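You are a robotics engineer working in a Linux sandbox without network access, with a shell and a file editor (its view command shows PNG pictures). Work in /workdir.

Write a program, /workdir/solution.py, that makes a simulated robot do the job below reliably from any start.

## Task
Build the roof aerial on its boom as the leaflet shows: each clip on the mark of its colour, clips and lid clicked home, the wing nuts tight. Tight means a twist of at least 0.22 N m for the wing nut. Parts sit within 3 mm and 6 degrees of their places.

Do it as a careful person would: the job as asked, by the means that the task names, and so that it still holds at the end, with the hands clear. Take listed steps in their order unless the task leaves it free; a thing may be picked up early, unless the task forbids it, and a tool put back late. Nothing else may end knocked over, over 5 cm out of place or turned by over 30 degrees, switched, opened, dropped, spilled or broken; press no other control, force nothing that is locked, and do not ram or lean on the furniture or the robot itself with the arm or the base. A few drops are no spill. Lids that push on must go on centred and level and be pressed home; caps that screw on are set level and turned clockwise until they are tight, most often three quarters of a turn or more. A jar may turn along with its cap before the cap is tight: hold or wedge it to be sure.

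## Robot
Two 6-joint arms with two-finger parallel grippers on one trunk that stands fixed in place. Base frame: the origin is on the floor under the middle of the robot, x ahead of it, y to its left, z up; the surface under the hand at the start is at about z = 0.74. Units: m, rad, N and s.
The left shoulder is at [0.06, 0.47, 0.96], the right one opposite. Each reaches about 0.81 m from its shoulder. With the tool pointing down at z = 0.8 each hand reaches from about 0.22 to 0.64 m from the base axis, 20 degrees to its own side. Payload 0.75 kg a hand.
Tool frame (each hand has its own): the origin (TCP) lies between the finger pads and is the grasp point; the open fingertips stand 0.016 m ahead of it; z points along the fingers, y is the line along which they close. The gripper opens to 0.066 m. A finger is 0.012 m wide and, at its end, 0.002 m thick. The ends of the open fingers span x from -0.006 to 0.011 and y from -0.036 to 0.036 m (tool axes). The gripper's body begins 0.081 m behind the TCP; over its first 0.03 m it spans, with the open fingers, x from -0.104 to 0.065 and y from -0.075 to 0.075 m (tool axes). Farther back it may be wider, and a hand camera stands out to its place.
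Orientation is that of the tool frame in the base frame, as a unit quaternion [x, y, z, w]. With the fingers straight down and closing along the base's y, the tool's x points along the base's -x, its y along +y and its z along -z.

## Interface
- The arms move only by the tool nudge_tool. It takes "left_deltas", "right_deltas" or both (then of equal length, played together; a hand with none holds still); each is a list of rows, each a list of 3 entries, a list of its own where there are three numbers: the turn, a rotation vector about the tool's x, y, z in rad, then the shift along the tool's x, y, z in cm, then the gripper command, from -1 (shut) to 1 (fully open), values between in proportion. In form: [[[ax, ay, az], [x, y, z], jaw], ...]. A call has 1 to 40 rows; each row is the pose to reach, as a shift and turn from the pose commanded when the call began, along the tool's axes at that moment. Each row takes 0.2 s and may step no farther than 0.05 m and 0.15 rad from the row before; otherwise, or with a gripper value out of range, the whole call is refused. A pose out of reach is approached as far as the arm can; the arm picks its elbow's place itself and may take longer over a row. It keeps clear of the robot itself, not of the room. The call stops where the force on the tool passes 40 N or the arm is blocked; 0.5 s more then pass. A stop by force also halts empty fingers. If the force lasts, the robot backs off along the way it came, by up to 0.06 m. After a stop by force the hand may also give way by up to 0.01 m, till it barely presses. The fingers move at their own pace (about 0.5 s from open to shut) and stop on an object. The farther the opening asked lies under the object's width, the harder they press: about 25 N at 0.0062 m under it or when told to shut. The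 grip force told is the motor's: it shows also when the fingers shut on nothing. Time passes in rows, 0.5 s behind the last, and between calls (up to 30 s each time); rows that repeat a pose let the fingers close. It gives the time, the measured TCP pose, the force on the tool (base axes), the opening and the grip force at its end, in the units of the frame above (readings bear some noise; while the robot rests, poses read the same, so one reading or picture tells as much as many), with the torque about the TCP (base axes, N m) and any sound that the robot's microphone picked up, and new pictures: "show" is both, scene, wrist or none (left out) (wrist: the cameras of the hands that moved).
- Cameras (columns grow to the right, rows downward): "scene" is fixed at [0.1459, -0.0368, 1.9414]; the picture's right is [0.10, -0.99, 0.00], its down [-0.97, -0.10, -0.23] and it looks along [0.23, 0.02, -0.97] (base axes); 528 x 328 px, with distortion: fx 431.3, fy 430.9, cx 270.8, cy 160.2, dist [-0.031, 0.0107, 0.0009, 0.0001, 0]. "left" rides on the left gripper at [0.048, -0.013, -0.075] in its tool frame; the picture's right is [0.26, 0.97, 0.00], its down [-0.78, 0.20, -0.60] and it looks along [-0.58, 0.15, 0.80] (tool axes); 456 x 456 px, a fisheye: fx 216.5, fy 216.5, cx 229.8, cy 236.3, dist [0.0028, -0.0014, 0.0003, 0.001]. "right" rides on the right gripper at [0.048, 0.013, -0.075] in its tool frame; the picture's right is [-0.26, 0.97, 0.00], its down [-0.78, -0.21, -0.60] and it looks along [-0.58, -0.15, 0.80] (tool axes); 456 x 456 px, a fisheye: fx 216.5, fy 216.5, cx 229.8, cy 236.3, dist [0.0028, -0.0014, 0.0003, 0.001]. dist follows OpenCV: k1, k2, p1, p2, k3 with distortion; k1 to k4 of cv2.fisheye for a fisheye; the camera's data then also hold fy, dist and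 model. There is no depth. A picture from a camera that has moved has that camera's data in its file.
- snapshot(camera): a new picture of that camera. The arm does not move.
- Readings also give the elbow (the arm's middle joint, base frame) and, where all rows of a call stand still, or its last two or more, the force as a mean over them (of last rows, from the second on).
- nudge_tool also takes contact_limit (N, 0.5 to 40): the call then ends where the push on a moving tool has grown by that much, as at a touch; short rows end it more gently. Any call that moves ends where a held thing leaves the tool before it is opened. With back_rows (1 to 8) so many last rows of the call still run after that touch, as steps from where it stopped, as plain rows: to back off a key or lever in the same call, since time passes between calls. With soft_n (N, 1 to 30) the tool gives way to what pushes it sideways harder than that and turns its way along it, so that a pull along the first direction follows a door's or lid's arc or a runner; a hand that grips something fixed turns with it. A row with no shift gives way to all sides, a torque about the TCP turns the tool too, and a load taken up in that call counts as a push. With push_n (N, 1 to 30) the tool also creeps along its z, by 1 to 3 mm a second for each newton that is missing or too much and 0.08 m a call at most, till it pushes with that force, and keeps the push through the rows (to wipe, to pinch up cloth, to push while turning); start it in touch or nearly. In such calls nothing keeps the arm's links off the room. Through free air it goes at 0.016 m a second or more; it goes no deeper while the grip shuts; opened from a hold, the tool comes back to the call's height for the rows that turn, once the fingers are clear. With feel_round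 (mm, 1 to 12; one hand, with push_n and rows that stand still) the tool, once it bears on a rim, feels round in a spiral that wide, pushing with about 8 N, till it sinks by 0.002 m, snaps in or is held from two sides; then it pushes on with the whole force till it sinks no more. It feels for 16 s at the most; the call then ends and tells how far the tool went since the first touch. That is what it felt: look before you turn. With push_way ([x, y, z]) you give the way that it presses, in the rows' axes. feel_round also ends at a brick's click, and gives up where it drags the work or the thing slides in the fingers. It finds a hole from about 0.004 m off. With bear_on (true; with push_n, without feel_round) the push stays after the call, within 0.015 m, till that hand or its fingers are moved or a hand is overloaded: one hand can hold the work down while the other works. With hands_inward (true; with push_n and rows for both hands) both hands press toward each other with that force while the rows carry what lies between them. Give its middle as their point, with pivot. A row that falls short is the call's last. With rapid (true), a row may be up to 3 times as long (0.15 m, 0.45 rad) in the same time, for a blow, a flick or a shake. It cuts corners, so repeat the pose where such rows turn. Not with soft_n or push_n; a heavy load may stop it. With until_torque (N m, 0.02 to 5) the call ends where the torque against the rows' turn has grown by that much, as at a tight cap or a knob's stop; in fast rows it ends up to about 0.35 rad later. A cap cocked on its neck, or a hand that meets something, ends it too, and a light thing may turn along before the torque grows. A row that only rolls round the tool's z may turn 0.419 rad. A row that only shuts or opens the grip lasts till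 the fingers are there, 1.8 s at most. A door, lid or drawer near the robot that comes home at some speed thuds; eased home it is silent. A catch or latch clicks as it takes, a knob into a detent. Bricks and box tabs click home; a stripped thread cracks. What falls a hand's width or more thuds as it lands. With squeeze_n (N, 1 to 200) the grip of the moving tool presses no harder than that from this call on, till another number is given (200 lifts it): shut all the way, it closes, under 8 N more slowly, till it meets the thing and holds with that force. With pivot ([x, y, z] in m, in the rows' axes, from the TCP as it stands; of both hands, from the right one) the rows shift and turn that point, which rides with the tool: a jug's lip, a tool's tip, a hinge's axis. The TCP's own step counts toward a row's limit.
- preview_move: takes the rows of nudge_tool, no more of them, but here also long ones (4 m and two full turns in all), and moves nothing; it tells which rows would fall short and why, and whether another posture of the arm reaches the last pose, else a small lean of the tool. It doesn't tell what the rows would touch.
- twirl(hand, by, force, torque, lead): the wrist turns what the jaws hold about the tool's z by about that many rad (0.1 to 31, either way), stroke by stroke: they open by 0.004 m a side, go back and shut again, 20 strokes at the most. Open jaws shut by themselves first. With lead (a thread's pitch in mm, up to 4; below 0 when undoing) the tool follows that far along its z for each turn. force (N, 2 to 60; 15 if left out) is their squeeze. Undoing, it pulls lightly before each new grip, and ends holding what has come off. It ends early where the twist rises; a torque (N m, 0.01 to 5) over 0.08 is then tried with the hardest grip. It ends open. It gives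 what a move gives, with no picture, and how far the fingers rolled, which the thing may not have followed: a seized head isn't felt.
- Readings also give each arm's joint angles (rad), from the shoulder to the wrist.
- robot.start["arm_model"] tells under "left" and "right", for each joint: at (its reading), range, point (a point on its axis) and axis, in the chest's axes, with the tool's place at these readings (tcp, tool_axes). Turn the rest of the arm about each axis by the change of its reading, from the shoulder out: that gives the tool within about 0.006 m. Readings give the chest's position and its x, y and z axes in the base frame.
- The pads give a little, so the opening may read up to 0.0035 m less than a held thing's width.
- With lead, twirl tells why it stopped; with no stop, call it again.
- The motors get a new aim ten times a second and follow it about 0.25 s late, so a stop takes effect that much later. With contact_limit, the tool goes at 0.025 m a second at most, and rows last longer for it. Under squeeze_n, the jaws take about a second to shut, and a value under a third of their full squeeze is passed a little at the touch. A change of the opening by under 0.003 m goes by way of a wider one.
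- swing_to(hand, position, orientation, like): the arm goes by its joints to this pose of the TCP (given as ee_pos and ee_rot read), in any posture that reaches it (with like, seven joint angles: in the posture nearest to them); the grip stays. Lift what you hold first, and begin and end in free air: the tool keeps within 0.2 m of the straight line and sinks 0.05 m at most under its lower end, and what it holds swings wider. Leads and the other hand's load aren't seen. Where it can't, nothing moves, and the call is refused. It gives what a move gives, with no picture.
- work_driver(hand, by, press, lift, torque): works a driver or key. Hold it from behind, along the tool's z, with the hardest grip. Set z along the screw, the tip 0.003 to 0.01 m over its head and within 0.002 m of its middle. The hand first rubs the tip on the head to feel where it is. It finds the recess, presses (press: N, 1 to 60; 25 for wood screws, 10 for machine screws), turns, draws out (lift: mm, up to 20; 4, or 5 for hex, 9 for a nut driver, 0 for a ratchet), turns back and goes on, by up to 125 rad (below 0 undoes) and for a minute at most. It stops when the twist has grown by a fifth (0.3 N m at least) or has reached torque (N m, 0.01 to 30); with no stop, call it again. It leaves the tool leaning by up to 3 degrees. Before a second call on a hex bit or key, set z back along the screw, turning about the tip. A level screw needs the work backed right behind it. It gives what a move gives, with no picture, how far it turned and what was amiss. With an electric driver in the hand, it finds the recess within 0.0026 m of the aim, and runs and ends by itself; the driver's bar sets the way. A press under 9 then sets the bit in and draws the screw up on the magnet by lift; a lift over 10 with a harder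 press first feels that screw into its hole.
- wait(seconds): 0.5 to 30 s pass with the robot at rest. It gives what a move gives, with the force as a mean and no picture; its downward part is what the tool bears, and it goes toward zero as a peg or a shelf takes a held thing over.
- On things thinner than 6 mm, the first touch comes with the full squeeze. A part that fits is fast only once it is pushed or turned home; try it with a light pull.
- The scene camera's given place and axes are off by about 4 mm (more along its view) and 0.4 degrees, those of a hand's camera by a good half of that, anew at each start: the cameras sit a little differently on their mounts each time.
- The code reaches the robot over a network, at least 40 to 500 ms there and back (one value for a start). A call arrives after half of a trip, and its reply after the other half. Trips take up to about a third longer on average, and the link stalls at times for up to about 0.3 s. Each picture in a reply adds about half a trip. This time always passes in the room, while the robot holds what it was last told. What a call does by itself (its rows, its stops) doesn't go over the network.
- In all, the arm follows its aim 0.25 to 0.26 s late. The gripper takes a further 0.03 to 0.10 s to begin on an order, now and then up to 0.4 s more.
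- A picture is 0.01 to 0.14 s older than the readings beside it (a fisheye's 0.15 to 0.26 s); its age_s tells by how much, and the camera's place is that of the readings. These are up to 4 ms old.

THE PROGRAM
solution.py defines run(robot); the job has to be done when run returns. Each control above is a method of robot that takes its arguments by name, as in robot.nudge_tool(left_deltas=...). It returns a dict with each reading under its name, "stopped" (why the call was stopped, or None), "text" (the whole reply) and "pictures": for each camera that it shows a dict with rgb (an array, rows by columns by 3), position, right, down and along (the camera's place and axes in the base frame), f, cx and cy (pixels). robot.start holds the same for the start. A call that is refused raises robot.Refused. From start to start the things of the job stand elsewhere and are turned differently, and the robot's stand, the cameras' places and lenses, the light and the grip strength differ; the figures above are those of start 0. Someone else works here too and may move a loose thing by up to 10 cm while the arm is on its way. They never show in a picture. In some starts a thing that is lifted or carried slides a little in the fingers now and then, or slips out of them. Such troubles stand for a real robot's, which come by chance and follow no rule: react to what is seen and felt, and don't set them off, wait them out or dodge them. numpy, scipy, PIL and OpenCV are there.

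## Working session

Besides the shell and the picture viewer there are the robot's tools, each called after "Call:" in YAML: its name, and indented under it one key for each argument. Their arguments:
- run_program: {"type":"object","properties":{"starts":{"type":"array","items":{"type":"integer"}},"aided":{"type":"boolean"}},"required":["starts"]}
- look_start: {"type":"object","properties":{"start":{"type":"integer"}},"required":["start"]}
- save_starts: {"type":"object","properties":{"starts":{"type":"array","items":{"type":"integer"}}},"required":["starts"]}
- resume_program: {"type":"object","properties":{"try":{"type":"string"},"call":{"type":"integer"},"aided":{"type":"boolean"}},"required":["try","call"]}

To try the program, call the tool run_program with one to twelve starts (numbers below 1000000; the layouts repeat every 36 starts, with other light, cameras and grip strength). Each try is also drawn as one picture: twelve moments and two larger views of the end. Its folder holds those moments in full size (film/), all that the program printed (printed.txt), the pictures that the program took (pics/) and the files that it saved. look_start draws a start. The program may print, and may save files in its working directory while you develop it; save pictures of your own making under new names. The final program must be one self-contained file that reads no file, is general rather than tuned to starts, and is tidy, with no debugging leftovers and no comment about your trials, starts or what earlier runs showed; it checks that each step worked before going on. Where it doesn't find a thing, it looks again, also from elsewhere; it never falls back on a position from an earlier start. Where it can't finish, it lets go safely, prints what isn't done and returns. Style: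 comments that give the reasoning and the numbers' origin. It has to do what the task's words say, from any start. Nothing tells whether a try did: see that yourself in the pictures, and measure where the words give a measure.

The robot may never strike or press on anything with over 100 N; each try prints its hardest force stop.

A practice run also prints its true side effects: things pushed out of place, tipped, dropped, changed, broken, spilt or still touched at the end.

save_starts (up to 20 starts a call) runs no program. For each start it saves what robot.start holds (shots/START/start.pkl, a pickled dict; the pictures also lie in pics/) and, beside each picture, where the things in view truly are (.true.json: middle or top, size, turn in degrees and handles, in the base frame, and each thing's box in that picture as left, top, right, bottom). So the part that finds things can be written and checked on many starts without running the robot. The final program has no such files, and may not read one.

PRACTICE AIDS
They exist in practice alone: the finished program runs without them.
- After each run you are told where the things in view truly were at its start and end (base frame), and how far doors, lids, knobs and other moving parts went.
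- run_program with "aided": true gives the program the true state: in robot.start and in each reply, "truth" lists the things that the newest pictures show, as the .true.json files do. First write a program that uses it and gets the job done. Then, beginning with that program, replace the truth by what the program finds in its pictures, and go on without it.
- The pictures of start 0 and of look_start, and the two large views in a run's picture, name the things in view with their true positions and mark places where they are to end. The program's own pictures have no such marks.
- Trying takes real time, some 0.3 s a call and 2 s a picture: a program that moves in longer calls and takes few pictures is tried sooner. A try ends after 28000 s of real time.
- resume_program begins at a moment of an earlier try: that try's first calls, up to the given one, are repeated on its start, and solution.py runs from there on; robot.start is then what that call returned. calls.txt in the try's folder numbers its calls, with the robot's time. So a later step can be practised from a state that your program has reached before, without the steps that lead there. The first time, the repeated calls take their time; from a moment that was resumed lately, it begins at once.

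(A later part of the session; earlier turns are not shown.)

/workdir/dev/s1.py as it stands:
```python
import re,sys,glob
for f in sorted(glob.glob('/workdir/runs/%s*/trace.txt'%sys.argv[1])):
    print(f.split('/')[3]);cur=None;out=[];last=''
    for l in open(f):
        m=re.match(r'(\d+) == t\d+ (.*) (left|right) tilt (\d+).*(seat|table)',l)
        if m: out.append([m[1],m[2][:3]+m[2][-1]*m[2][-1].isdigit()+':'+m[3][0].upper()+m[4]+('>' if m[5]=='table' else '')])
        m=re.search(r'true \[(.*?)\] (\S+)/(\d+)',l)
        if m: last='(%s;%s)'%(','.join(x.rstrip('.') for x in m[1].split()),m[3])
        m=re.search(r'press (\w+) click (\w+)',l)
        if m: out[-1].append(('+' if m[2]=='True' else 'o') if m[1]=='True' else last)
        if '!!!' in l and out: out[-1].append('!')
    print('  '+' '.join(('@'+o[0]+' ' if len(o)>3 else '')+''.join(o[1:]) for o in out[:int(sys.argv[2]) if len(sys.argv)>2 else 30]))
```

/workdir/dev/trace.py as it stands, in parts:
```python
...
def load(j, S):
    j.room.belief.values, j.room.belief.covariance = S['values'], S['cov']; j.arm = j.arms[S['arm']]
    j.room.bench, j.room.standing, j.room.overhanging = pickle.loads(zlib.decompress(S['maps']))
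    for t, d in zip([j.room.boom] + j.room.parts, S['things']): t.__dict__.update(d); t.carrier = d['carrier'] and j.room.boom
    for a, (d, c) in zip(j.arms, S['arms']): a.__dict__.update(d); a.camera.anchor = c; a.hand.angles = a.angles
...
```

Call:
run_program:
  starts: [49,56,58,60,64,66,69]
  aided: true

```text
start 49: the program ran to its end; ended at 1822 s after 1088 calls; force stops 0; side effects: none; picture: runs/027_start49/film.png
truly, at the start (base frame, m): flat reflector middle [0.568, 0.242, 0.75], turned 1.0 degrees; mast saddle middle [0.365, 0.543, 0.748], turned -169.0 degrees; mast strap middle [0.492, 0.555, 0.747], turned 113.0 degrees; red director middle [0.548, -0.127, 0.753], turned 3.0 degrees; orange director middle [0.373, -0.188, 0.753], turned 46.0 degrees; yellow director middle [0.379, -0.4, 0.753], turned 173.0 degrees; green director middle [0.51, -0.285, 0.753], turned -94.0 degrees; blue director middle [0.693, -0.411, 0.753], turned 53.0 degrees; purple director middle [0.674, -0.247, 0.753], turned 171.0 degrees; white director middle [0.484, -0.43, 0.753], turned -89.0 degrees; folded dipole middle [0.49, 0.46, 0.758], turned -92.0 degrees; dipole lid middle [0.619, -0.005, 0.752], turned -36.0 degrees; wing nut middle [0.634, 0.204, 0.751], turned 54.0 degrees; wing nut middle [0.366, 0.287, 0.751], turned 92.0 degrees; wing nut middle [0.368, 0.192, 0.751], turned 67.0 degrees; aerial boom middle [0.485, 0.06, 0.792], turned -90.0 degrees
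truly, at the end (base frame, m): flat reflector middle [0.485, 0.182, 0.786], turned 90.0 degrees; mast saddle middle [0.486, 0.282, 0.796], turned 90.0 degrees; mast strap middle [0.485, 0.282, 0.811], turned 90.0 degrees; red director middle [0.485, 0.06, 0.79], turned 90.0 degrees; orange director middle [0.485, 0.016, 0.79], turned -90.0 degrees; yellow director middle [0.485, -0.028, 0.79], turned -90.0 degrees; green director middle [0.485, -0.072, 0.79], turned -90.0 degrees; blue director middle [0.485, -0.116, 0.79], turned 90.0 degrees; purple director middle [0.485, -0.16, 0.79], turned 90.0 degrees; white director middle [0.485, -0.204, 0.79], turned -90.0 degrees; folded dipole middle [0.485, 0.12, 0.794], turned -90.0 degrees; dipole lid middle [0.485, 0.12, 0.819], turned -90.0 degrees; wing nut middle [0.485, 0.324, 0.818], turned 85.0 degrees; wing nut middle [0.485, 0.24, 0.818], turned 62.0 degrees; address label middle [0.449, 0.695, 0.815], turned -90.0 degrees; label feeder middle [0.486, 0.695, 0.777], turned -90.0 degrees
Trying the wing nut 3 again: it has slid in the fingers.
calls 1089 pics 149 cpu 497 wall 2289 MB 604

start 56: the program ran to its end; ended at 2019 s after 1175 calls; force stops 0; side effects: none; picture: runs/027_start56/film.png
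truly, at the start (base frame, m): flat reflector middle [0.48, 0.45, 0.75], turned -91.0 degrees; mast saddle middle [0.356, 0.63, 0.748], turned 92.0 degrees; mast strap middle [0.625, 0.341, 0.747], turned -61.0 degrees; red director middle [0.494, -0.317, 0.753], turned 178.0 degrees; orange director middle [0.374, -0.361, 0.753], turned -130.0 degrees; yellow director middle [0.595, -0.356, 0.753], turned 155.0 degrees; green director middle [0.384, 0.004, 0.753], turned 93.0 degrees; blue director middle [0.733, -0.279, 0.753], turned -33.0 degrees; purple director middle [0.584, -0.029, 0.753], turned 162.0 degrees; white director middle [0.406, -0.102, 0.753], turned 45.0 degrees; folded dipole middle [0.491, 0.516, 0.758], turned -95.0 degrees; dipole lid middle [0.412, 0.072, 0.752], turned -60.0 degrees; wing nut middle [0.425, 0.218, 0.751], turned -173.0 degrees; wing nut middle [0.645, 0.518, 0.751], turned 54.0 degrees; wing nut middle [0.549, 0.351, 0.751], turned 33.0 degrees; aerial boom middle [0.485, 0.11, 0.792], turned -90.0 degrees
truly, at the end (base frame, m): flat reflector middle [0.485, 0.232, 0.786], turned -90.0 degrees; mast saddle middle [0.485, 0.331, 0.796], turned -90.0 degrees; mast strap middle [0.485, 0.332, 0.811], turned -90.0 degrees; red director middle [0.485, 0.11, 0.79], turned -90.0 degrees; orange director middle [0.485, 0.066, 0.791], turned -89.0 degrees; yellow director middle [0.485, 0.022, 0.79], turned 90.0 degrees; green director middle [0.485, -0.022, 0.79], turned 89.0 degrees; blue director middle [0.485, -0.066, 0.79], turned -90.0 degrees; purple director middle [0.485, -0.11, 0.79], turned 89.0 degrees; white director middle [0.485, -0.154, 0.79], turned -90.0 degrees; folded dipole middle [0.485, 0.17, 0.794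], turned -90.0 degrees; dipole lid middle [0.485, 0.17, 0.819], turned 90.0 degrees; wing nut middle [0.485, 0.232, 0.808], turned -37.0 degrees; wing nut middle [0.485, 0.374, 0.818], turned 113.0 degrees; wing nut middle [0.485, 0.29, 0.818], turned -40.0 degrees; address label middle [0.449, 0.745, 0.815], turned -90.0 degrees
calls 1176 pics 170 cpu 470 wall 2345 MB 576

start 58: the program ran to its end; ended at 2540 s after 1573 calls; force stops 0; side effects: none; picture: runs/027_start58/film.png
truly, at the start (base frame, m): flat reflector middle [0.395, 0.14, 0.75], turned 180.0 degrees; mast saddle middle [0.346, 0.268, 0.748], turned -93.0 degrees; mast strap middle [0.554, 0.235, 0.747], turned -74.0 degrees; red director middle [0.47, -0.228, 0.753], turned -4.0 degrees; orange director middle [0.281, -0.411, 0.753], turned 18.0 degrees; yellow director middle [0.373, -0.221, 0.753], turned -23.0 degrees; green director middle [0.378, -0.411, 0.753], turned 6.0 degrees; blue director middle [0.582, -0.444, 0.753], turned 20.0 degrees; purple director middle [0.569, -0.211, 0.753], turned -2.0 degrees; white director middle [0.455, -0.442, 0.753], turned -172.0 degrees; folded dipole middle [0.427, 0.421, 0.758], turned -92.0 degrees; dipole lid middle [0.303, -0.074, 0.752], turned -158.0 degrees; wing nut middle [0.543, -0.068, 0.751], turned -153.0 degrees; wing nut middle [0.505, 0.099, 0.751], turned 141.0 degrees; wing nut middle [0.513, -0.02, 0.751], turned 135.0 degrees; aerial boom middle [0.435, 0.01, 0.792], turned -90.0 degrees
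truly, at the end (base frame, m): flat reflector middle [0.435, 0.132, 0.786], turned -90.0 degrees; mast saddle middle [0.435, 0.231, 0.796], turned -90.0 degrees; mast strap middle [0.435, 0.231, 0.811], turned 90.0 degrees; red director middle [0.435, 0.01, 0.79], turned 91.0 degrees; orange director middle [0.435, -0.034, 0.79], turned -90.0 degrees; yellow director middle [0.435, -0.078, 0.79], turned 90.0 degrees; green director middle [0.435, -0.122, 0.79], turned -89.0 degrees; blue director middle [0.435, -0.166, 0.79], turned 91.0 degrees; purple director middle [0.435, -0.21, 0.79], turned -90.0 degrees; white director middle [0.435, -0.254, 0.79], turned -90.0 degrees; folded dipole middle [0.435, 0.07, 0.794], turned -90.0 degrees; dipole lid middle [0.435, 0.07, 0.819], turned -90.0 degrees; wing nut middle [0.435, 0.19, 0.818], turned -95.0 degrees; wing nut middle [0.435, 0.132, 0.808], turned 117.0 degrees; wing nut middle [0.435, 0.274, 0.818], turned 72.0 degrees; label feeder middle [0.436, 0.645, 0.777], turned -90.0 degrees
Trying the saddle again: it does not go home.
Trying the saddle again: it does not go home.
Trying the saddle again: it does not go home.
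Trying the saddle again: it does not go home.
Trying the saddle again: it does not go home.
calls 1574 pics 261 cpu 649 wall 2925 MB 566

start 60: the program ran to its end; ended at 1892 s after 1105 calls; force stops 0; side effects: none; picture: runs/027_start60/film.png
truly, at the start (base frame, m): flat reflector middle [0.316, 0.392, 0.75], turned -179.0 degrees; mast saddle middle [0.548, 0.395, 0.748], turned -25.0 degrees; mast strap middle [0.386, 0.307, 0.747], turned -83.0 degrees; red director middle [0.531, -0.424, 0.753], turned -132.0 degrees; orange director middle [0.297, -0.268, 0.753], turned 166.0 degrees; yellow director middle [0.377, -0.288, 0.753], turned -1.0 degrees; green director middle [0.403, -0.055, 0.753], turned 36.0 degrees; blue director middle [0.718, -0.376, 0.753], turned -149.0 degrees; purple director middle [0.418, -0.397, 0.753], turned 3.0 degrees; white director middle [0.591, -0.093, 0.753], turned 80.0 degrees; folded dipole middle [0.472, 0.507, 0.758], turned -76.0 degrees; dipole lid middle [0.571, 0.076, 0.752], turned 158.0 degrees; wing nut middle [0.534, 0.301, 0.751], turned -45.0 degrees; wing nut middle [0.345, 0.094, 0.751], turned -63.0 degrees; wing nut middle [0.568, 0.226, 0.751], turned 168.0 degrees; aerial boom middle [0.485, 0.06, 0.792], turned -90.0 degrees
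truly, at the end (base frame, m): flat reflector middle [0.484, 0.182, 0.786], turned -90.0 degrees; mast saddle middle [0.485, 0.282, 0.796], turned -90.0 degrees; mast strap middle [0.485, 0.281, 0.811], turned -90.0 degrees; red director middle [0.485, 0.06, 0.79], turned 91.0 degrees; orange director middle [0.485, 0.016, 0.79], turned -90.0 degrees; yellow director middle [0.485, -0.028, 0.79], turned 90.0 degrees; green director middle [0.485, -0.072, 0.79], turned -90.0 degrees; blue director middle [0.485, -0.116, 0.79], turned -90.0 degrees; purple director middle [0.485, -0.16, 0.79], turned -89.0 degrees; white director middle [0.485, -0.204, 0.79], turned 90.0 degrees; folded dipole middle [0.485, 0.12, 0.794], turned -89.0 degrees; dipole lid middle [0.485, 0.12, 0.819], turned 90.0 degrees; wing nut middle [0.485, 0.324, 0.818], turned 142.0 degrees; address label middle [0.449, 0.695, 0.815], turned -90.0 degrees; label feeder middle [0.486, 0.695, 0.777], turned -90.0 degrees
truly, parts that move: brown mailer right inner wall turns from 90 (shut) to 0 (open) degrees: 0 at the start, 0 to 0 on the way, 0 at the end
calls 1106 pics 153 cpu 500 wall 2315 MB 569

start 64: the program ran to its end; ended at 1726 s after 997 calls; force stops 0; side effects: none; picture: runs/027_start64/film.png
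truly, at the start (base frame, m): flat reflector middle [0.418, 0.391, 0.75], turned -89.0 degrees; mast saddle middle [0.397, 0.6, 0.748], turned -3.0 degrees; mast strap middle [0.673, 0.358, 0.747], turned -132.0 degrees; red director middle [0.44, -0.342, 0.753], turned -1.0 degrees; orange director middle [0.329, -0.415, 0.753], turned 170.0 degrees; yellow director middle [0.58, -0.462, 0.753], turned 178.0 degrees; green director middle [0.394, -0.172, 0.753], turned 99.0 degrees; blue director middle [0.61, -0.284, 0.753], turned 76.0 degrees; purple director middle [0.389, -0.319, 0.753], turned -6.0 degrees; white director middle [0.502, -0.333, 0.753], turned -175.0 degrees; folded dipole middle [0.424, 0.49, 0.758], turned -78.0 degrees; dipole lid middle [0.518, 0.057, 0.752], turned -121.0 degrees; wing nut middle [0.303, 0.278, 0.751], turned 104.0 degrees; wing nut middle [0.334, 0.0, 0.751], turned 21.0 degrees; wing nut middle [0.327, 0.199, 0.751], turned 137.0 degrees; aerial boom middle [0.435, 0.06, 0.792], turned -90.0 degrees
truly, at the end (base frame, m): flat reflector middle [0.435, 0.182, 0.786], turned -90.0 degrees; mast saddle middle [0.435, 0.282, 0.796], turned -90.0 degrees; mast strap middle [0.435, 0.282, 0.811], turned -90.0 degrees; red director middle [0.435, 0.06, 0.79], turned 90.0 degrees; orange director middle [0.435, 0.016, 0.79], turned -90.0 degrees; yellow director middle [0.435, -0.028, 0.79], turned 90.0 degrees; green director middle [0.435, -0.072, 0.79], turned 90.0 degrees; blue director middle [0.435, -0.116, 0.79], turned 90.0 degrees; purple director middle [0.435, -0.16, 0.79], turned -90.0 degrees; white director middle [0.435, -0.204, 0.79], turned 90.0 degrees; folded dipole middle [0.435, 0.12, 0.794],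 turned -90.0 degrees; dipole lid middle [0.435, 0.12, 0.819], turned -90.0 degrees; wing nut middle [0.435, 0.24, 0.818], turned 66.0 degrees; wing nut middle [0.435, 0.324, 0.818], turned -70.0 degrees; wing nut middle [0.435, 0.182, 0.808], turned 24.0 degrees; address label middle [0.399, 0.695, 0.815], turned -90.0 degrees
calls 998 pics 138 cpu 485 wall 2236 MB 559

start 66: the program ran to its end; ended at 2152 s after 1245 calls; force stops 0; side effects: none; picture: runs/027_start66/film.png
truly, at the start (base frame, m): flat reflector middle [0.45, 0.392, 0.75], turned -92.0 degrees; mast saddle middle [0.711, 0.358, 0.748], turned -58.0 degrees; mast strap middle [0.49, 0.534, 0.747], turned 35.0 degrees; red director middle [0.31, -0.213, 0.753], turned -1.0 degrees; orange director middle [0.394, -0.127, 0.753], turned -177.0 degrees; yellow director middle [0.71, -0.185, 0.753], turned -91.0 degrees; green director middle [0.616, -0.481, 0.753], turned 164.0 degrees; blue director middle [0.505, -0.391, 0.753], turned -41.0 degrees; purple director middle [0.57, -0.115, 0.753], turned -119.0 degrees; white director middle [0.72, -0.266, 0.753], turned -121.0 degrees; folded dipole middle [0.498, 0.447, 0.758], turned -90.0 degrees; dipole lid middle [0.391, 0.007, 0.752], turned 14.0 degrees; wing nut middle [0.553, 0.177, 0.751], turned -170.0 degrees; wing nut middle [0.556, 0.267, 0.751], turned 130.0 degrees; wing nut middle [0.581, 0.029, 0.751], turned 174.0 degrees; aerial boom middle [0.485, 0.06, 0.792], turned -90.0 degrees
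truly, at the end (base frame, m): flat reflector middle [0.485, 0.181, 0.786], turned -90.0 degrees; mast saddle middle [0.485, 0.281, 0.796], turned 90.0 degrees; mast strap middle [0.484, 0.281, 0.811], turned -90.0 degrees; red director middle [0.573, 0.144, 0.75], turned 17.0 degrees; orange director middle [0.485, 0.016, 0.79], turned 90.0 degrees; yellow director middle [0.485, -0.028, 0.79], turned -90.0 degrees; green director middle [0.485, -0.072, 0.79], turned 90.0 degrees; blue director middle [0.485, -0.116, 0.79], turned -90.0 degrees; purple director middle [0.485, -0.16, 0.79], turned -90.0 degrees; white director middle [0.485, -0.204, 0.79], turned -90.0 degrees; folded dipole middle [0.485, 0.12, 0.794], turned -90.0 degrees; dipole lid middle [0.485, 0.12, 0.819], turned 90.0 degrees; wing nut middle [0.485, 0.182, 0.808], turned 143.0 degrees; wing nut middle [0.485, 0.24, 0.818], turned 83.0 degrees; wing nut middle [0.581, 0.029, 0.751], turned 133.0 degrees; address label middle [0.449, 0.695, 0.815], turned -90.0 degrees
Trying the yellow director again: it has moved.
Trying the wing nut 3 again: it has moved.
Trying the wing nut 3 again: it has moved.
Trying the wing nut 3 again: stopped in row 4 (left hand): the arm was blocked (hand on something outside); the commanded pose is now the measured one.
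Trying the reflector again: it does not go home.
Trying the reflector again: it does not go home.
Trying the reflector again: it does not go home.
Stopped: no hand gets at the wing nut 3. Not fitted: wing nut 3.
calls 1246 pics 233 cpu 682 wall 2735 MB 570

start 69: the program ran to its end; ended at 1886 s after 1081 calls; force stops 0; side effects: none; picture: runs/027_start69/film.png
truly, at the start (base frame, m): flat reflector middle [0.429, 0.31, 0.75], turned 52.0 degrees; mast saddle middle [0.457, 0.604, 0.748], turned 71.0 degrees; mast strap middle [0.37, 0.695, 0.747], turned 112.0 degrees; red director middle [0.606, -0.068, 0.753], turned 5.0 degrees; orange director middle [0.355, -0.399, 0.753], turned -4.0 degrees; yellow director middle [0.364, -0.072, 0.753], turned -29.0 degrees; green director middle [0.405, -0.32, 0.753], turned 8.0 degrees; blue director middle [0.615, -0.238, 0.753], turned -111.0 degrees; purple director middle [0.601, -0.329, 0.753], turned 75.0 degrees; white director middle [0.534, -0.413, 0.753], turned 67.0 degrees; folded dipole middle [0.519, 0.504, 0.758], turned -88.0 degrees; dipole lid middle [0.606, 0.599, 0.752], turned 152.0 degrees; wing nut middle [0.364, 0.511, 0.751], turned 87.0 degrees; wing nut middle [0.612, 0.269, 0.751], turned 169.0 degrees; wing nut middle [0.644, 0.343, 0.751], turned -162.0 degrees; aerial boom middle [0.485, 0.11, 0.792], turned -90.0 degrees
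truly, at the end (base frame, m): flat reflector middle [0.485, 0.231, 0.786], turned 90.0 degrees; mast saddle middle [0.485, 0.332, 0.796], turned -90.0 degrees; mast strap middle [0.485, 0.332, 0.811], turned 90.0 degrees; red director middle [0.485, 0.11, 0.79], turned 91.0 degrees; orange director middle [0.485, 0.066, 0.79], turned 90.0 degrees; yellow director middle [0.485, 0.022, 0.79], turned 90.0 degrees; green director middle [0.485, -0.022, 0.79], turned -90.0 degrees; blue director middle [0.485, -0.066, 0.79], turned -90.0 degrees; purple director middle [0.485, -0.11, 0.79], turned 90.0 degrees; white director middle [0.485, -0.154, 0.79], turned 90.0 degrees; folded dipole middle [0.485, 0.17, 0.794], turned -90.0 degrees; dipole lid middle [0.485, 0.17, 0.819], turned 90.0 degrees; wing nut middle [0.485, 0.232, 0.808], turned -36.0 degrees; wing nut middle [0.485, 0.29, 0.818], turned -37.0 degrees; wing nut middle [0.485, 0.374, 0.818], turned 139.0 degrees; address label middle [0.449, 0.745, 0.815], turned -90.0 degrees
calls 1082 pics 145 cpu 394 wall 2158 MB 568
```

```bash
cd /workdir/dev; python3 s1.py 027 40 | cut -c1-1500; for s in 49 56 58 60 64 66 69; do echo $s $(grep -c "snap" ../runs/027_start$s/trace.txt); done; grep -n "" ../runs/027_start66/trace.txt | grep -A28 "== .* red" | cut -c1-150 | head -90
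```

```text
027_start49
  red:R10> red:L10+ ora:R30+ pur:R14> @154 pur:R0(0,-217,55;1)+ whi:R0+ lid:R50> yel:R20+ gre:R10+ blu:R20+ dip:L0+ lid:L10o sad:L0o win2:L0> win3:L20> ref:L0o @508 str:L0(2,221,82;1)o win1:L0o win2:L0o @890 win3:L0(3,263,86;1)(3,261,86;5)! win3:L0o
027_start56
  ora:R20> red:R30> @75 ora:L0(1,-45,63;2)+ yel:R30+ gre:R20+ blu:R22> blu:R10+ pur:R31> @253 pur:R0(2,-217,61;1)(1,-219,59;1)(1,-218,54;1)+ whi:L10> whi:R0+ lid:L20> @436 red:L0(1,-1,63;1)(-1,-1,61;1)+ dip:L0+ lid:L0+ @539 sad:L0(3,223,83;1)(5,222,83;2)(5,221,83;1)(3,221,83;1)o win1:L20> ref:L0o str:L0o win1:L0o win2:L0o win3:L20> win3:L0o
027_start58
  red:R10> @59 red:L10(-1,-1,60;1)+ gre:R0+ blu:R0+ pur:R0> pur:R0+ whi:R0+ win3:R19> ora:R40+ win2:R20> yel:R31> yel:R0+ win1:L0> @405 dip:L0(0,58,62;0)(0,57,59;1)+ lid:L10+ @485 sad:L0(1,221,83;1)(-3,221,83;1)(-4,222,83;0)(-6,222,83;1)(-6,220,83;1)(-5,222,83;0)! @584 sad:L0(-4,221,83;0)(-4,221,83;1)(-4,221,83;1)(-6,223,83;0)(-7,221,83;1)(-5,223,83;2)! @681 sad:L0(-4,221,85;1)(-4,223,83;1)(-4,222,83;1)(-8,223,83;1)(-7,222,83;1)(-5,222,83;1)! @772 sad:L0(-6,223,83;1)(-4,223,85;1)(-7,223,83;0)(-7,223,83;1)(-7,221,83;0)(-4,223,83;1)! @856 sad:L0(-6,223,83;0)(-7,224,83;0)(-4,223,83;0)(-6,224,83;1)(-6,221,83;1)(-4,223,83;1)! sad:L0o ref:L16> ref:L0o str:L10o @1065 win1:L0(1,120,76;1)o win2:L0o win3:L0o
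027_start60
  ora:R30+ yel:R10+ @91 gre:R20(2,-128,70;1)(1,-129,54;1)(1,-128,54;1)+ blu:R20> blu:R0+ @230 pur:R0(0,-215,55;2)+ whi:R31> whi:R0+ lid:L20> red:R0> red:L10+ dip:L0+ lid:L0+ sad:L0o @529 ref:L10(0,120,63;1)o str:L0o win1:L30> win1:L0o win2:L10> win2:L0o win3:L10> @965 win3:L0(3,263,86;0)o
027_start64
  ora:R20+ @77 yel:R0(2,-86,62;4)+ gre:R0+ blu:R0+ pur:R0+ whi:R0+ lid:L10> red:R0> red:L0+ dip:L0+ lid:L0+ sad:L25> sad:L0o win1:L0> ref:L0o str:L13> str:L0o @554 win1:L0(1,119,76;0)o win2:L0o win3:L20> win3:L0o
027_start66
  red:R0> red:L10+ yel:R22>! yel:R28> yel:R20+ gre:R10+ blu:R0+ pur:R28> pur:R0+ whi:R22> whi:R0+ lid:L0> win3:L30>! win3:L30>! win3:L30>! ora:R30+ @398 dip:L0(3,58,66;1)(3,58,66;1)(1,57,59;1)+ lid:L0o sad:L34> sad:L0o win1:L10> @594 ref:L10(1,119,66;4)(2,120,67;1)(1,121,66;0)(2,120,66;1)(1,120,65;0)(5,122,64;1)! @679 ref:L0(2,121,65;1)(4,121,64;1)(5,119,64;1)(3,121,64;1)(2,120,64;5)(4,121,64;2)! @759 ref:L0(4,120,64;2)(4,120,64;1)(4,119,64;1)(4,119,64;2)(2,119,64;1)(5,122,64;1)! @859 ref:L0(4,120,64;1)(4,120,64;1)(2,121,65;0)o str:L0o @953 win1:L0(4,119,76;1)o @1111 win2:L0o!
027_start69
  red:R22> red:L0+ ora:R0> @115 ora:L10(1,-46,68;1)(1,-46,64;1)(0,-48,54;2)+ yel:L20+ gre:R20+ blu:R10+ pur:R0+ whi:R0+ dip:L0+ lid:L0+ sad:L0o @445 ref:L0(1,121,63;1)(0,119,65;1)(4,120,64;1)(3,121,64;1)o str:L30> str:L0o win1:L0o win2:L10> win2:L0o win3:L10> win3:L0o
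49 9
56 9
58 9
60 9
64 9
66 9
69 9
1:35 == t64 red director right tilt 0 w16 firm 1 slide 0 cost 1.7 table [326. -50.] lean 0
2:38   look free w24.2 boom 0.89 part 0.89 0.59 true [-175. -273.   13.] -1.0/0 err [0.1 0.1 0.7] 0/0 
3:44   look held w14.9 boom 0.68 part 0.92 0.45 true [-176. -275.   51.] -1.0/0 err [ 0.5 -0.1  0.1] 0/1 
4:46   look held w14.9 boom 0.98 part 0.79 0.43 true [-155. -110.   41.] 15.0/0 err [ 0.1 -0.1 -0.9] -0/0 
5:52   look free w23.8 boom 0.97 part 0.79 0.59 true [-154. -109.   13.] 15.0/0 err [0.3 0.4 0.6] 0/0 
6:52 == t123 red director left tilt 10 w16 firm 1 slide 0 cost 0.6 seat
7:56   look free w24.0 boom 1.00 part 0.97 0.61 true [-154. -109.   13.] 15.0/0 err [0.  1.2 0.6] -0/0 
8:63   look held w14.9 boom 1.00 part 0.88 0.58 true [-153. -109.   52.] 15.0/0 err [-0.7  1.1 -0.2] -0/1 
9:65   look held w14.9 boom 0.96 part 0.85 0.44 true [-1.  1. 83.] 91.0/1 err [ 0.9  0.2 -1.1] -1/1 off [ 1.  32.4  0.6]
10:70   look held w14.9 boom 0.97 part 0.84 0.44 true [-1. -1. 66.] 90.0/1 err [ 0.4  0.7 -1.7] -0/0 off [ 0.8 14.8  0.5]
11:75   * snap 
12:76   press True click True Fz [-0.2, 2.9, 1.5, 3.4, 2.3, 14.5] [ 1.  -1.   0.4]
13:81   look free w23.8 boom 0.97 part 0.88 0.62 true [ 0.  0. 50.] 90.0/0 err [ 0.  -0.  -0.5] 0/0 off [ 0. -0.  0.]
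14:81 == t183 yellow director right tilt 22 w8 firm 0 slide 0 cost 2.6 table [ 566. -226.] lean 0
15:85   look free w15.8 boom 0.00 part 0.93 0.61 true [ 225. -245.   13.] -91.0/0 err [5.  1.  0.3] 0/0 
16:85 !!! move it has moved
17:85 free_hand None
18:85 == t223 yellow director right tilt 28 w8 firm 0 slide 0 cost 2.6 table [ 614. -194.] lean 0
19:87   look free w15.8 boom 0.00 part 0.91 0.42 true [ 225. -245.   13.] -91.0/0 err [4.6 0.7 0.3] 1/0 
20:93   look held w6.5 boom 0.00 part 0.65 0.41 true [ 225. -244.   52.] -90.0/0 err [ 5.5  0.6 -1.9] 0/1 
21:95   look held w6.5 boom 0.82 part 0.65 0.49 true [ 129. -254.   44.] -90.0/1 err [ 4.5  0.2 -1.5] -0/0 
22:101   look free w16.3 boom 0.78 part 0.63 0.39 true [ 131. -253.   13.] -90.0/0 err [ 3.6 -0.7  0.4] 0/0 
23:101 == t268 yellow director right tilt 20 w16 firm 1 slide 0 cost 1.0 seat
24:104   look free w24.5 boom 0.00 part 0.87 0.59 true [ 131. -253.   13.] -90.0/0 err [ 1.3 -0.3  0.4] -0/0 
25:112   look held w14.9 boom 0.00 part 0.93 0.50 true [ 130. -253.   51.] -90.0/0 err [ 1.6 -0.5 -1. ] -0/2 
26:114   look held w14.9 boom 0.99 part 0.89 0.42 true [ -2. -85.  86.] -89.0/2 err [1.3 0.1 0.2] -1/0 off [ 3.2 36.7  0.4]
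27:124   look held w14.9 boom 0.98 part 0.90 0.44 true [ -1. -87.  68.] -89.0/2 err [ 0.7  0.1 -0.6] -0/1 off [ 1.4 17.9  1. ]
28:127   look held w14.9 boom 0.97 part 0.89 0.44 true [  0. -88.  67.] -90.0/3 err [ 0.7 -0.2 -1. ] -0/0 off [ 0.8 16.5  0.5]
29:133   * snap 
30:133   press True click True Fz [1.2, 1.8, 1.0, 1.4, 0.8, 9.7] [ 1.8 -0.   0.7]
31:138   look free w23.8 boom 0.99 part 0.89 0.47 true [  0. -88.  50.] -90.0/0 err [ 0.   0.  -0.5] -0/0 off [ 0.  -0.   0.2]
32:138 == t343 green director right tilt 10 w16 firm 1 slide 0 cost 0.7 seat
33:140   look free w23.8 boom 0.00 part 0.78 0.47 true [ 131. -541.   13.] 164.0/0 err [0.9 0.6 0.3] 1/0 
34:151   look held w14.9 boom 0.00 part 0.83 0.32 true [ 133. -541.   52.] 164.0/0 err [ 1.9  1.3 -1. ] 1/1 
```

```bash
cd /workdir/dev; awk '$1>=485 && $1<=625' ../runs/027_start58/trace.txt | cut -c1-150; echo; awk '$1>=679 && $1<=725' ../runs/027_start66/trace.txt | cut -c1-150
```

```text
485   look free w47.8 boom 0.92 part 0.98 0.35 true [ 0. 60. 79.] -90.0/0 err [ 0.   0.  -0.5] 0/0 off [0.  0.  0.1]
485 == t1016 saddle left tilt 0 w32 firm 1 slide 0 cost 0.6 seat
488   look free w39.8 boom 0.90 part 0.82 0.66 true [-89. 258.   8.] -93.0/0 err [-0.8  0.8  0.6] -0/0 
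494   look held w31.1 boom 0.92 part 0.76 0.62 true [-92. 259.  44.] -93.0/1 err [-0.4  1.   0.9] -0/1 
496   look held w31.1 boom 0.00 part 0.72 0.58 true [  0. 223. 106.] -90.0/1 err [0.5 0.5 0.3] -0/0 off [ 1.6 50.3  0.4]
505   look held w31.1 boom 0.61 part 0.75 0.49 true [  0. 222.  85.] -90.0/1 err [ 0.1  0.1 -0. ] 0/1 off [ 0.2 29.   0.8]
509   look held w31.1 boom 0.62 part 0.74 0.51 true [  1. 221.  83.] -90.0/1 err [ 4.8 -0.4 -0.4] 0/1 off [ 6.1 26.6  0.7]
509   press False click False Fz [1.1, 2.3, 7.9, 7.1] [ 6.1 26.6  0.7]
511   look held w31.1 boom 0.70 part 0.76 0.49 true [ -1. 222.  89.] -90.0/1 err [ 5.3  0.2 -0.3] 0/1 off [ 4.3 32.7  0.7]
514   look held w31.1 boom 0.46 part 0.73 0.44 true [ -4. 222.  87.] -89.0/0 err [ 4.1 -0.3 -0.1] -0/0 off [ 0.3 30.8  0.2]
519   look held w31.1 boom 0.64 part 0.74 0.50 true [ -3. 221.  83.] -90.0/1 err [ 6.5 -0.5 -0. ] 0/1 off [ 3.9 27.   0.7]
519   press False click False Fz [1.5, 1.1, 16.1, 9.3] [ 3.9 27.   0.7]
521   look held w31.1 boom 0.57 part 0.76 0.63 true [ -7. 223.  90.] -90.0/1 err [ 5.6 -0.7  0. ] 0/1 off [ 1.5 34.   0.7]
526   look held w31.1 boom 0.75 part 0.72 0.54 true [ -5. 222.  86.] -90.0/0 err [ 6.1 -1.1  0.3] 1/0 off [ 1.6 30.3  0.1]
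531   look held w31.1 boom 0.67 part 0.74 0.49 true [ -4. 222.  83.] -90.0/0 err [ 6.6 -1.3 -0.2] 1/0 off [ 3.  26.8  0.3]
531   press False click False Fz [2.5, 11.6, 16.4, 6.7] [ 3.  26.8  0.3]
533   look held w31.1 boom 0.62 part 0.76 0.64 true [ -7. 224.  86.] -90.0/1 err [ 7.6 -0.9  0.5] 1/1 off [ 1.3 30.5  1. ]
538   look held w31.1 boom 0.61 part 0.74 0.64 true [ -8. 223.  88.] -89.0/0 err [ 8.  -0.6  0.2] -0/0 off [ 0.4 32.2  0.2]
543   look held w31.1 boom 0.62 part 0.70 0.55 true [ -6. 222.  83.] -90.0/1 err [ 7.2 -0.8  0.2] 1/1 off [ 1.5 27.2  1.2]
543   press False click False Fz [1.5, 0.8, 8.3, 6.4] [ 1.5 27.2  1.2]
545   look held w31.1 boom 0.35 part 0.75 0.62 true [ -8. 224.  92.] -90.0/0 err [ 6.6 -1.3  0.6] 0/1 off [ 1.6 36.6  0.8]
553   look held w31.1 boom 0.52 part 0.75 0.63 true [ -8. 221.  85.] -90.0/0 err [ 7.3 -0.4  0.3] 1/0 off [ 1.6 29.3  0.3]
557   look held w31.1 boom 0.69 part 0.73 0.52 true [ -6. 220.  83.] -90.0/1 err [ 4.3 -0.4  0.7] 1/1 off [ 3.  27.7  0.8]
557   press False click False Fz [-2.8, 1.0, 4.0, 2.8] [ 3.  27.7  0.8]
559   look held w31.1 boom 0.00 part 0.77 0.61 true [ -7. 221.  90.] -90.0/0 err [3.8 0.3 0.3] 0/0 off [ 3.3 34.3  0.4]
566   look held w31.1 boom 0.63 part 0.76 0.49 true [ -3. 222.  87.] -90.0/1 err [5.7 0.5 0.2] 0/0 off [ 2.8 31.2  0.5]
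571   look held w31.1 boom 0.54 part 0.76 0.43 true [ -5. 223.  87.] -90.0/0 err [ 5.6  0.  -0.3] 0/0 off [ 1.2 30.7  0.1]
575   look held w31.1 boom 0.77 part 0.74 0.45 true [ -5. 222.  83.] -90.0/0 err [ 6.5 -0.1  0.4] 0/0 off [ 1.6 27.3  0.4]
575   press False click False Fz [-3.0, 0.6, 1.7, -0.7] [ 1.6 27.3  0.4]
576 !!! move it does not go home
576 free_hand saddle
578   look held w31.1 boom 0.91 part 0.86 0.57 true [-117.  162.   40.] -45.0/0 err [2.7 0.1 0.1] 0/0 
584   look free w40.1 boom 0.96 part 0.79 0.63 true [-118.  164.    8.] -45.0/0 err [1.8 0.2 0.4] -0/0 
584 == t1144 saddle left tilt 0 w32 firm 1 slide 0 cost 0.0 seat
586   look free w40.1 boom 0.88 part 0.78 0.64 true [-118.  164.    8.] -45.0/0 err [1.4 0.1 0.4] -0/0 
593   look held w31.1 boom 0.86 part 0.86 0.56 true [-120.  167.   43.] -45.0/1 err [ 1.3 -0.4  0.7] 0/1 
595   look held w31.1 boom 0.00 part 0.75 0.46 true [ -2. 224. 106.] -90.0/1 err [ 4.6 -0.3  0.2] 0/1 off [ 3.2 50.2  0.7]
605   look held w31.1 boom 0.62 part 0.75 0.50 true [ -3. 222.  85.] -89.0/1 err [ 5.5 -0.5  0.1] -0/1 off [ 2.6 29.1  0.8]
607   look held w31.1 boom 0.69 part 0.74 0.55 true [ -6. 223.  86.] -90.0/0 err [ 6.4 -0.6 -0.3] 0/0 off [ 0.5 29.7  0.2]
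611   look held w31.1 boom 0.76 part 0.72 0.47 true [ -4. 221.  83.] -90.0/0 err [ 6.3 -0.3  0.1] 0/1 off [ 2.7 27.1  0.7]
611   press False click False Fz [-2.2, 1.2, 4.2, 3.3] [ 2.7 27.1  0.7]
613   look held w31.1 boom 0.68 part 0.73 0.63 true [ -6. 224.  90.] -90.0/0 err [ 6.5 -0.5 -0. ] 0/0 off [ 1.6 34.   0.2]
616   look held w31.1 boom 0.64 part 0.75 0.52 true [ -6. 223.  86.] -90.0/0 err [ 6.9 -1.3  0.1] 0/0 off [ 1.  30.1  0.4]
621   look held w31.1 boom 0.70 part 0.71 0.51 true [ -4. 221.  83.] -90.0/1 err [ 7.2 -0.7 -0.1] 1/1 off [ 3.7 26.9  0.8]
621   press False click False Fz [1.7, 10.4, 15.8, 11.8] [ 3.7 26.9  0.8]
623   look held w31.1 boom 0.52 part 0.76 0.64 true [ -8. 223.  88.] -90.0/0 err [ 6.9 -0.8  0.3] 1/0 off [ 1.2 32.3  0.5]

679   look free w33.6 boom 0.00 part 1.00 0.78 true [ 86. 307.  10.] -105.0/0 err [0.3 0.3 0.5] 0/0 
679 == t1351 reflector left tilt 0 w26 firm 1 slide 0 cost 0.5 seat
681   look free w33.6 boom 0.75 part 1.00 0.80 true [ 86. 307.  10.] -105.0/0 err [2.6 0.8 0.5] 0/0 
687   look held w25.7 boom 0.73 part 1.00 0.68 true [ 85. 308.  49.] -105.0/0 err [ 2.3  0.8 -0.7] 0/0 
689   look held w25.7 boom 0.89 part 0.94 0.58 true [ -1. 122.  84.] -90.0/0 err [-0.2  1.3  1.4] 1/0 off [ 1.8 38.9  0.4]
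693   look held w25.7 boom 0.97 part 0.95 0.63 true [  0. 121.  66.] -90.0/1 err [-0.8  0.8  0.3] 0/0 off [ 0.9 19.8  0.5]
697   look held w25.7 boom 0.98 part 0.94 0.61 true [  2. 121.  65.] -90.0/1 err [-0.9  0.4  0.7] 0/1 off [ 1.3 19.2  0.5]
697   press False click False Fz [2.6, 3.3, 6.8, 4.6] [ 1.3 19.2  0.5]
699   look held w25.7 boom 0.96 part 0.94 0.62 true [  0. 121.  69.] -90.0/1 err [-1.2  0.9  0.5] 0/1 off [ 1.2 23.   0.8]
701   look held w25.7 boom 0.89 part 0.94 0.62 true [  1. 121.  69.] -90.0/0 err [-1.   0.7  0.8] 0/0 off [ 0.3 23.3  0.3]
706   look held w25.7 boom 0.95 part 0.94 0.63 true [  4. 121.  64.] -90.0/1 err [-0.8  0.5  0.6] 0/1 off [ 3.4 18.   1. ]
706   press False click False Fz [0.2, 2.8, 7.1, 4.8] [ 3.4 18.   1. ]
708   look held w25.7 boom 0.94 part 0.94 0.61 true [  1. 122.  73.] -90.0/1 err [-1.2  0.9  1.2] 0/0 off [ 0.9 27.7  0.3]
711   look held w25.7 boom 0.93 part 0.94 0.63 true [  2. 121.  67.] -90.0/0 err [-1.   0.6  1.3] 0/0 off [ 1.1 21.8  0.2]
716   look held w25.7 boom 0.92 part 0.94 0.63 true [  5. 119.  64.] -90.0/1 err [-0.4  0.9  0.4] -0/1 off [ 5.2 17.9  1.1]
716   press False click False Fz [1.7, 3.8, 8.6, 6.7] [ 5.2 17.9  1.1]
718   look held w25.7 boom 0.98 part 0.94 0.62 true [  2. 121.  72.] -90.0/0 err [-0.8  0.7 -0.2] 0/0 off [ 1.2 25.3  0.4]
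721   look held w25.7 boom 0.95 part 0.95 0.61 true [  0. 122.  68.] -90.0/1 err [-1.1  0.8  1.4] 0/0 off [ 1.3 22.9  0.3]
```

```bash
cd /workdir/dev; cat pv.py lg.py v2.py ev.py slim.py; python3 - <<'EOF'
import pickle
L=pickle.load(open('../runs/027_start66/log.pkl','rb'));last=None
for i,(n,k,o) in enumerate(L):
    for t in o.get('truth') or []:
        if t['name'].startswith('red') and n=='snapshot':
            c=tuple(t['centre'])
            if c!=last: print('prev seen',li if last else 0,'now',i,c,t['yaw'],t['tilt'])
            last=c;li=i
    if o.get('heard'):print(i,o['heard'])
EOF
```

```text
"""pv.py roi k RUN:call ... -> tmp/a.png"""
import sys,glob,cv2,numpy as np
from slim import *
x0,y0,x1,y1=eval(sys.argv[1]);k=float(sys.argv[2]);I=[]
for a in sys.argv[3:]:
    if ':' in a: run,a=a.split(':');run=run.replace('_','_start')
    f=files(run)[int(a)]
    im=cv2.resize((255*(cv2.imread(f)[y0:y1,x0:x1]/255.)**.7).astype(np.uint8),None,fx=k,fy=k,interpolation=cv2.INTER_CUBIC);cv2.putText(im,a,(4,16),0,.6,(0,255,255),2);I.append(im)
c=max(1,min(len(I),1500//I[0].shape[1]))
while len(I)%c:I.append(I[0]*0)
cv2.imwrite('/workdir/tmp/a.png',np.vstack([np.hstack(I[i:i+c]) for i in range(0,len(I),c)]))
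from slim import *
import numpy as np,sys
np.set_printoptions(suppress=True,precision=1,linewidth=200)
L=slim(sys.argv[1].replace('_','_start'))
for i in range(int(sys.argv[2]),int(sys.argv[3])+1):
    n,k,o=L[i]
    if n=='snapshot': print(i,'snap');continue
    h='left' if 'left_deltas' in k else 'right';R=k[h+'_deltas']
    print(i,len(R),'rz%.2f'%R[-1][0][2],np.array(R[-1][1])*10,'j%.0f'%((R[-1][2]+1)*33),'->',np.array(o[h+'_ee_pos'])*1e3,'q6 %.2f w%.1f'%(o[h+'_joint angles'][6],o[h+'_grip_width']*1e3),np.round(o[h+'_contact_force']).astype(int),o[h+'_torque'],o.get('heard') or '',(o['stopped'] or '')[11:18])
from ev import *
from multiprocessing import Pool
def one(a):
    exec(os.environ.get('X',''),solution.__dict__)
    run,_,last=a.partition(':');R=[];P={}
    def f(i,job,p,e,t,B):
        kind=('held' if job.off_seat(p)[0]>.01 else 'hover' if job.off_seat(p)[1]>.008 else 'down') if job.arm.held else 'seated' if p.carrier else 'free';F=solution.FITS[p]
        if job.arm.held:
            loc=apply(inv(job.arm.hand.pose)@job.room.boom.pose@inv(true_pose(B)),np.array(t['centre']))*1e3
            if 'l' in P and norm(loc-P['l'])>3 and os.environ.get('V'):print(run,i,p.name,'moved in hand',loc-P['l'])
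            P['l']=loc
        else:P.clear()
        R.append((p.name.rstrip(' 123').split()[-1],kind,e,F.support,F.contrast,run,i))
    rerun(run.replace('_','_start'),f,0,int(last or 10**9));return R
if __name__=='__main__':
    R=sum(Pool(2).map(one,sys.argv[1:],1),[]);pickle.dump(R,open('../tmp/v2.pk','wb'))
    for key in sorted({r[:2] for r in R}):
        if key[1] in os.environ.get('K','hover seated'):
            E=np.array([r[2] for r in R if r[:2]==key]);S=np.array([r[3:5] for r in R if r[:2]==key])
            print('%-9s %-6s'%key,len(E),'mean',E.mean(0),'sd',E.std(0),'max',abs(E).max(0),'min %.2f %.2f'%tuple(S.min(0)))
"""Re-runs the filter on a logged run, whatever the control flow was."""
from rp import *
import re,glob
class Stub:
    Refused=Exception
    def __init__(s,L):s.L=L;s.start=L[0][2];s.i=0
    def snapshot(s,**k):return s.L[s.i][2]
def rerun(run,on_look,first=0,last=10**9):
    L=Replay(run).L;R=Stub(L);job=Job(R);room=job.room;D=f'/workdir/runs/{run}/'
    N=sorted(int(f[len(D)+5:-3]) for f in glob.glob(D+'state*.pk'));S=lambda n:pickle.load(open(D+f'state{n}.pk','rb'))
    n0=max([N[0]]+[n for n in N if n<=first]);load(job,S(n0));E=collections.defaultdict(list)
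    for l in open(D+'trace.txt'):E[int(l.split()[0])].append(l)
    B=None
    for i,(n,k,o) in enumerate(L[:last+1]):
        R.i=i
        if o.get('pictures'):B=next((t for t in o.get('truth',[]) if 'boom' in t['name']),B)
        if i<n0:continue
        if n=='nudge_tool' and i>n0:
            h='left' if 'left_deltas' in k else 'right';arm=job.arm=job.arms[h=='right'];arm.take_readings(o);arm.hand.read(arm.angles);jaw=k[h+'_deltas'][-1][2]
            arm.clicked|='snap' in str(o.get('heard'))
            if jaw==-1 and not arm.held:
                rel=inv(part.pose)@arm.hand.pose;arm.grip=min(part.grips,key=lambda g:norm(step_between(g.pose,rel)*(1,1,1,.05,.05,.05))+g.cost*1e-5);arm.held=part;arm.clicked=False;job.note_held(part)
            if jaw>-1 and arm.held:
                arm.held=None
                if job.off_seat(part)[0]<.01:job.note_on_boom(part)
                else:part.lay(pose((*part.pose[:2,3],TABLE),(0,0,np.arctan2(part.pose[1,0],part.pose[0,0]))))
        for l in E[i]:
            if ' == ' in l:
                part=next(p for p in room.parts if f' {p.name} ' in l);j2=Job.__new__(Job);s=S(i);d=s['things'][1+room.parts.index(part)];p=nudged(d['anchor'],s['values'][part.slot])
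                if not d['carrier'] and apart(p,part.pose)>.01:part.lay(p)
            elif ' press ' in l:room.boom.loosen(solution.BOOM_PLAY)
            elif ('look ' in l.lower()) and i>n0:
                if job.arm.held:
                    if job.arm.opening<.002:continue
                    try:job.look_at_held()
                    except Setback:pass
                elif part.carrier:job.check_seat(part)
                else:job.look(part,part.slipping(1.5,2))
                c=apply(part.pose,(part.shape.low+part.shape.high)/2);t=min((t for t in o['truth'] if t['name'].endswith(part.name.rstrip(' 123'))),key=lambda t:norm(t['centre']-c),default=None)
                if t:
                    r=apply(inv(true_pose(B)),np.array(t['centre']))
                    e=np.r_[(apply(inv(room.boom.pose),c)-r)*1e3,(np.arctan2(part.pose[1,0],part.pose[0,0])/DEGREE-t['yaw'])%180-90,np.arccos(min(1,part.pose[2,2]))/DEGREE-t['tilt']]
                    on_look(i,job,part,e,t,B)
"""strip pictures from a log, cache it"""
import pickle,os
def slim(run):
    f=f'/workdir/tmp/slim_{run}.pk'
    if not os.path.exists(f):
        L=pickle.load(open(f'/workdir/runs/{run}/log.pkl','rb'))
        for n,k,o in L:
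            for p in (o.get('pictures') or {}).values(): p.pop('rgb',None)
        pickle.dump(L,open(f,'wb'))
    return pickle.load(open(f,'rb'))
import glob,functools,cv2
@functools.cache
def files(run):
    F=sorted((f for f in glob.glob(f'/workdir/runs/{run}/pics/*.png')),key=lambda f:int(os.path.basename(f).split('_')[0]))
    C=[i for i,(n,k,o) in enumerate(slim(run)) if n=='snapshot']
    return dict(zip(C[::-1],F[::-1]))
def pic(run,call): return cv2.imread(files(run)[call])
class Lazy(dict):
    def __missing__(s,k): return pic(*s['at'])[...,::-1].copy()
def full(run):
    L=slim(run)
    for i,(n,k,o) in enumerate(L):
        if n=='snapshot': o['pictures']={c:Lazy(p,at=(run,i)) for c,p in o['pictures'].items()}
    return L
prev seen 0 now 4 (0.31, -0.213, 0.753) -1.0 0
prev seen 38 now 44 (0.309, -0.215, 0.791) -1.0 0
prev seen 44 now 46 (0.33, -0.05, 0.781) 15.0 0
prev seen 46 now 52 (0.331, -0.049, 0.753) 15.0 0
prev seen 56 now 63 (0.332, -0.049, 0.792) 15.0 0
prev seen 63 now 65 (0.484, 0.061, 0.823) 91.0 1
prev seen 65 now 70 (0.484, 0.059, 0.806) 90.0 1
75 snap
prev seen 70 now 81 (0.485, 0.06, 0.79) 90.0 0
133 snap
160 snap
192 snap
244 snap
298 snap
339 pop
prev seen 335 now 340 (0.482, 0.062, 0.795) 84.0 21
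prev seen 340 now 349 (0.538, 0.142, 0.768) 62.0 19
392 snap
prev seen 387 now 398 (0.539, 0.141, 0.767) 64.0 22
469 snap
prev seen 463 now 474 (0.54, 0.141, 0.767) 63.0 21
prev seen 494 now 504 (0.541, 0.141, 0.767) 64.0 21
515 snap
prev seen 558 now 569 (0.541, 0.14, 0.767) 63.0 21
prev seen 604 now 610 (0.547, 0.143, 0.78) 61.0 13
prev seen 610 now 613 (0.548, 0.145, 0.78) 62.0 19
prev seen 613 now 617 (0.551, 0.149, 0.782) 64.0 35
prev seen 617 now 619 (0.549, 0.15, 0.772) 59.0 33
prev seen 619 now 621 (0.552, 0.148, 0.782) 63.0 34
prev seen 621 now 625 (0.554, 0.151, 0.784) 67.0 37
prev seen 625 now 627 (0.552, 0.151, 0.774) 62.0 33
prev seen 627 now 632 (0.556, 0.153, 0.783) 69.0 35
prev seen 632 now 636 (0.556, 0.155, 0.778) 68.0 34
prev seen 636 now 640 (0.557, 0.155, 0.787) 72.0 36
prev seen 640 now 642 (0.556, 0.155, 0.775) 66.0 34
prev seen 642 now 646 (0.56, 0.155, 0.776) 67.0 35
prev seen 646 now 651 (0.563, 0.154, 0.787) 74.0 37
prev seen 651 now 653 (0.561, 0.156, 0.765) 64.0 35
prev seen 657 now 661 (0.562, 0.155, 0.765) 64.0 35
prev seen 665 now 670 (0.566, 0.154, 0.764) 64.0 34
prev seen 693 now 697 (0.567, 0.154, 0.764) 64.0 35
prev seen 701 now 706 (0.568, 0.154, 0.764) 64.0 34
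prev seen 711 now 716 (0.569, 0.154, 0.764) 64.0 35
prev seen 721 now 726 (0.57, 0.153, 0.764) 65.0 34
prev seen 726 now 728 (0.57, 0.154, 0.764) 64.0 34
prev seen 731 now 735 (0.571, 0.153, 0.763) 64.0 34
prev seen 735 now 737 (0.571, 0.153, 0.764) 64.0 34
prev seen 746 now 750 (0.572, 0.153, 0.763) 65.0 33
prev seen 750 now 753 (0.573, 0.153, 0.763) 64.0 34
prev seen 772 now 777 (0.574, 0.152, 0.763) 64.0 34
prev seen 795 now 800 (0.576, 0.152, 0.763) 64.0 34
prev seen 810 now 814 (0.576, 0.151, 0.763) 64.0 34
prev seen 814 now 816 (0.577, 0.151, 0.763) 64.0 34
prev seen 820 now 825 (0.577, 0.15, 0.763) 63.0 34
prev seen 825 now 827 (0.577, 0.149, 0.763) 63.0 34
prev seen 845 now 850 (0.577, 0.148, 0.762) 63.0 33
prev seen 850 now 853 (0.578, 0.148, 0.762) 62.0 33
prev seen 869 now 879 (0.577, 0.148, 0.763) 62.0 34
prev seen 879 now 883 (0.578, 0.147, 0.762) 62.0 33
prev seen 916 now 925 (0.573, 0.144, 0.75) 17.0 85
```

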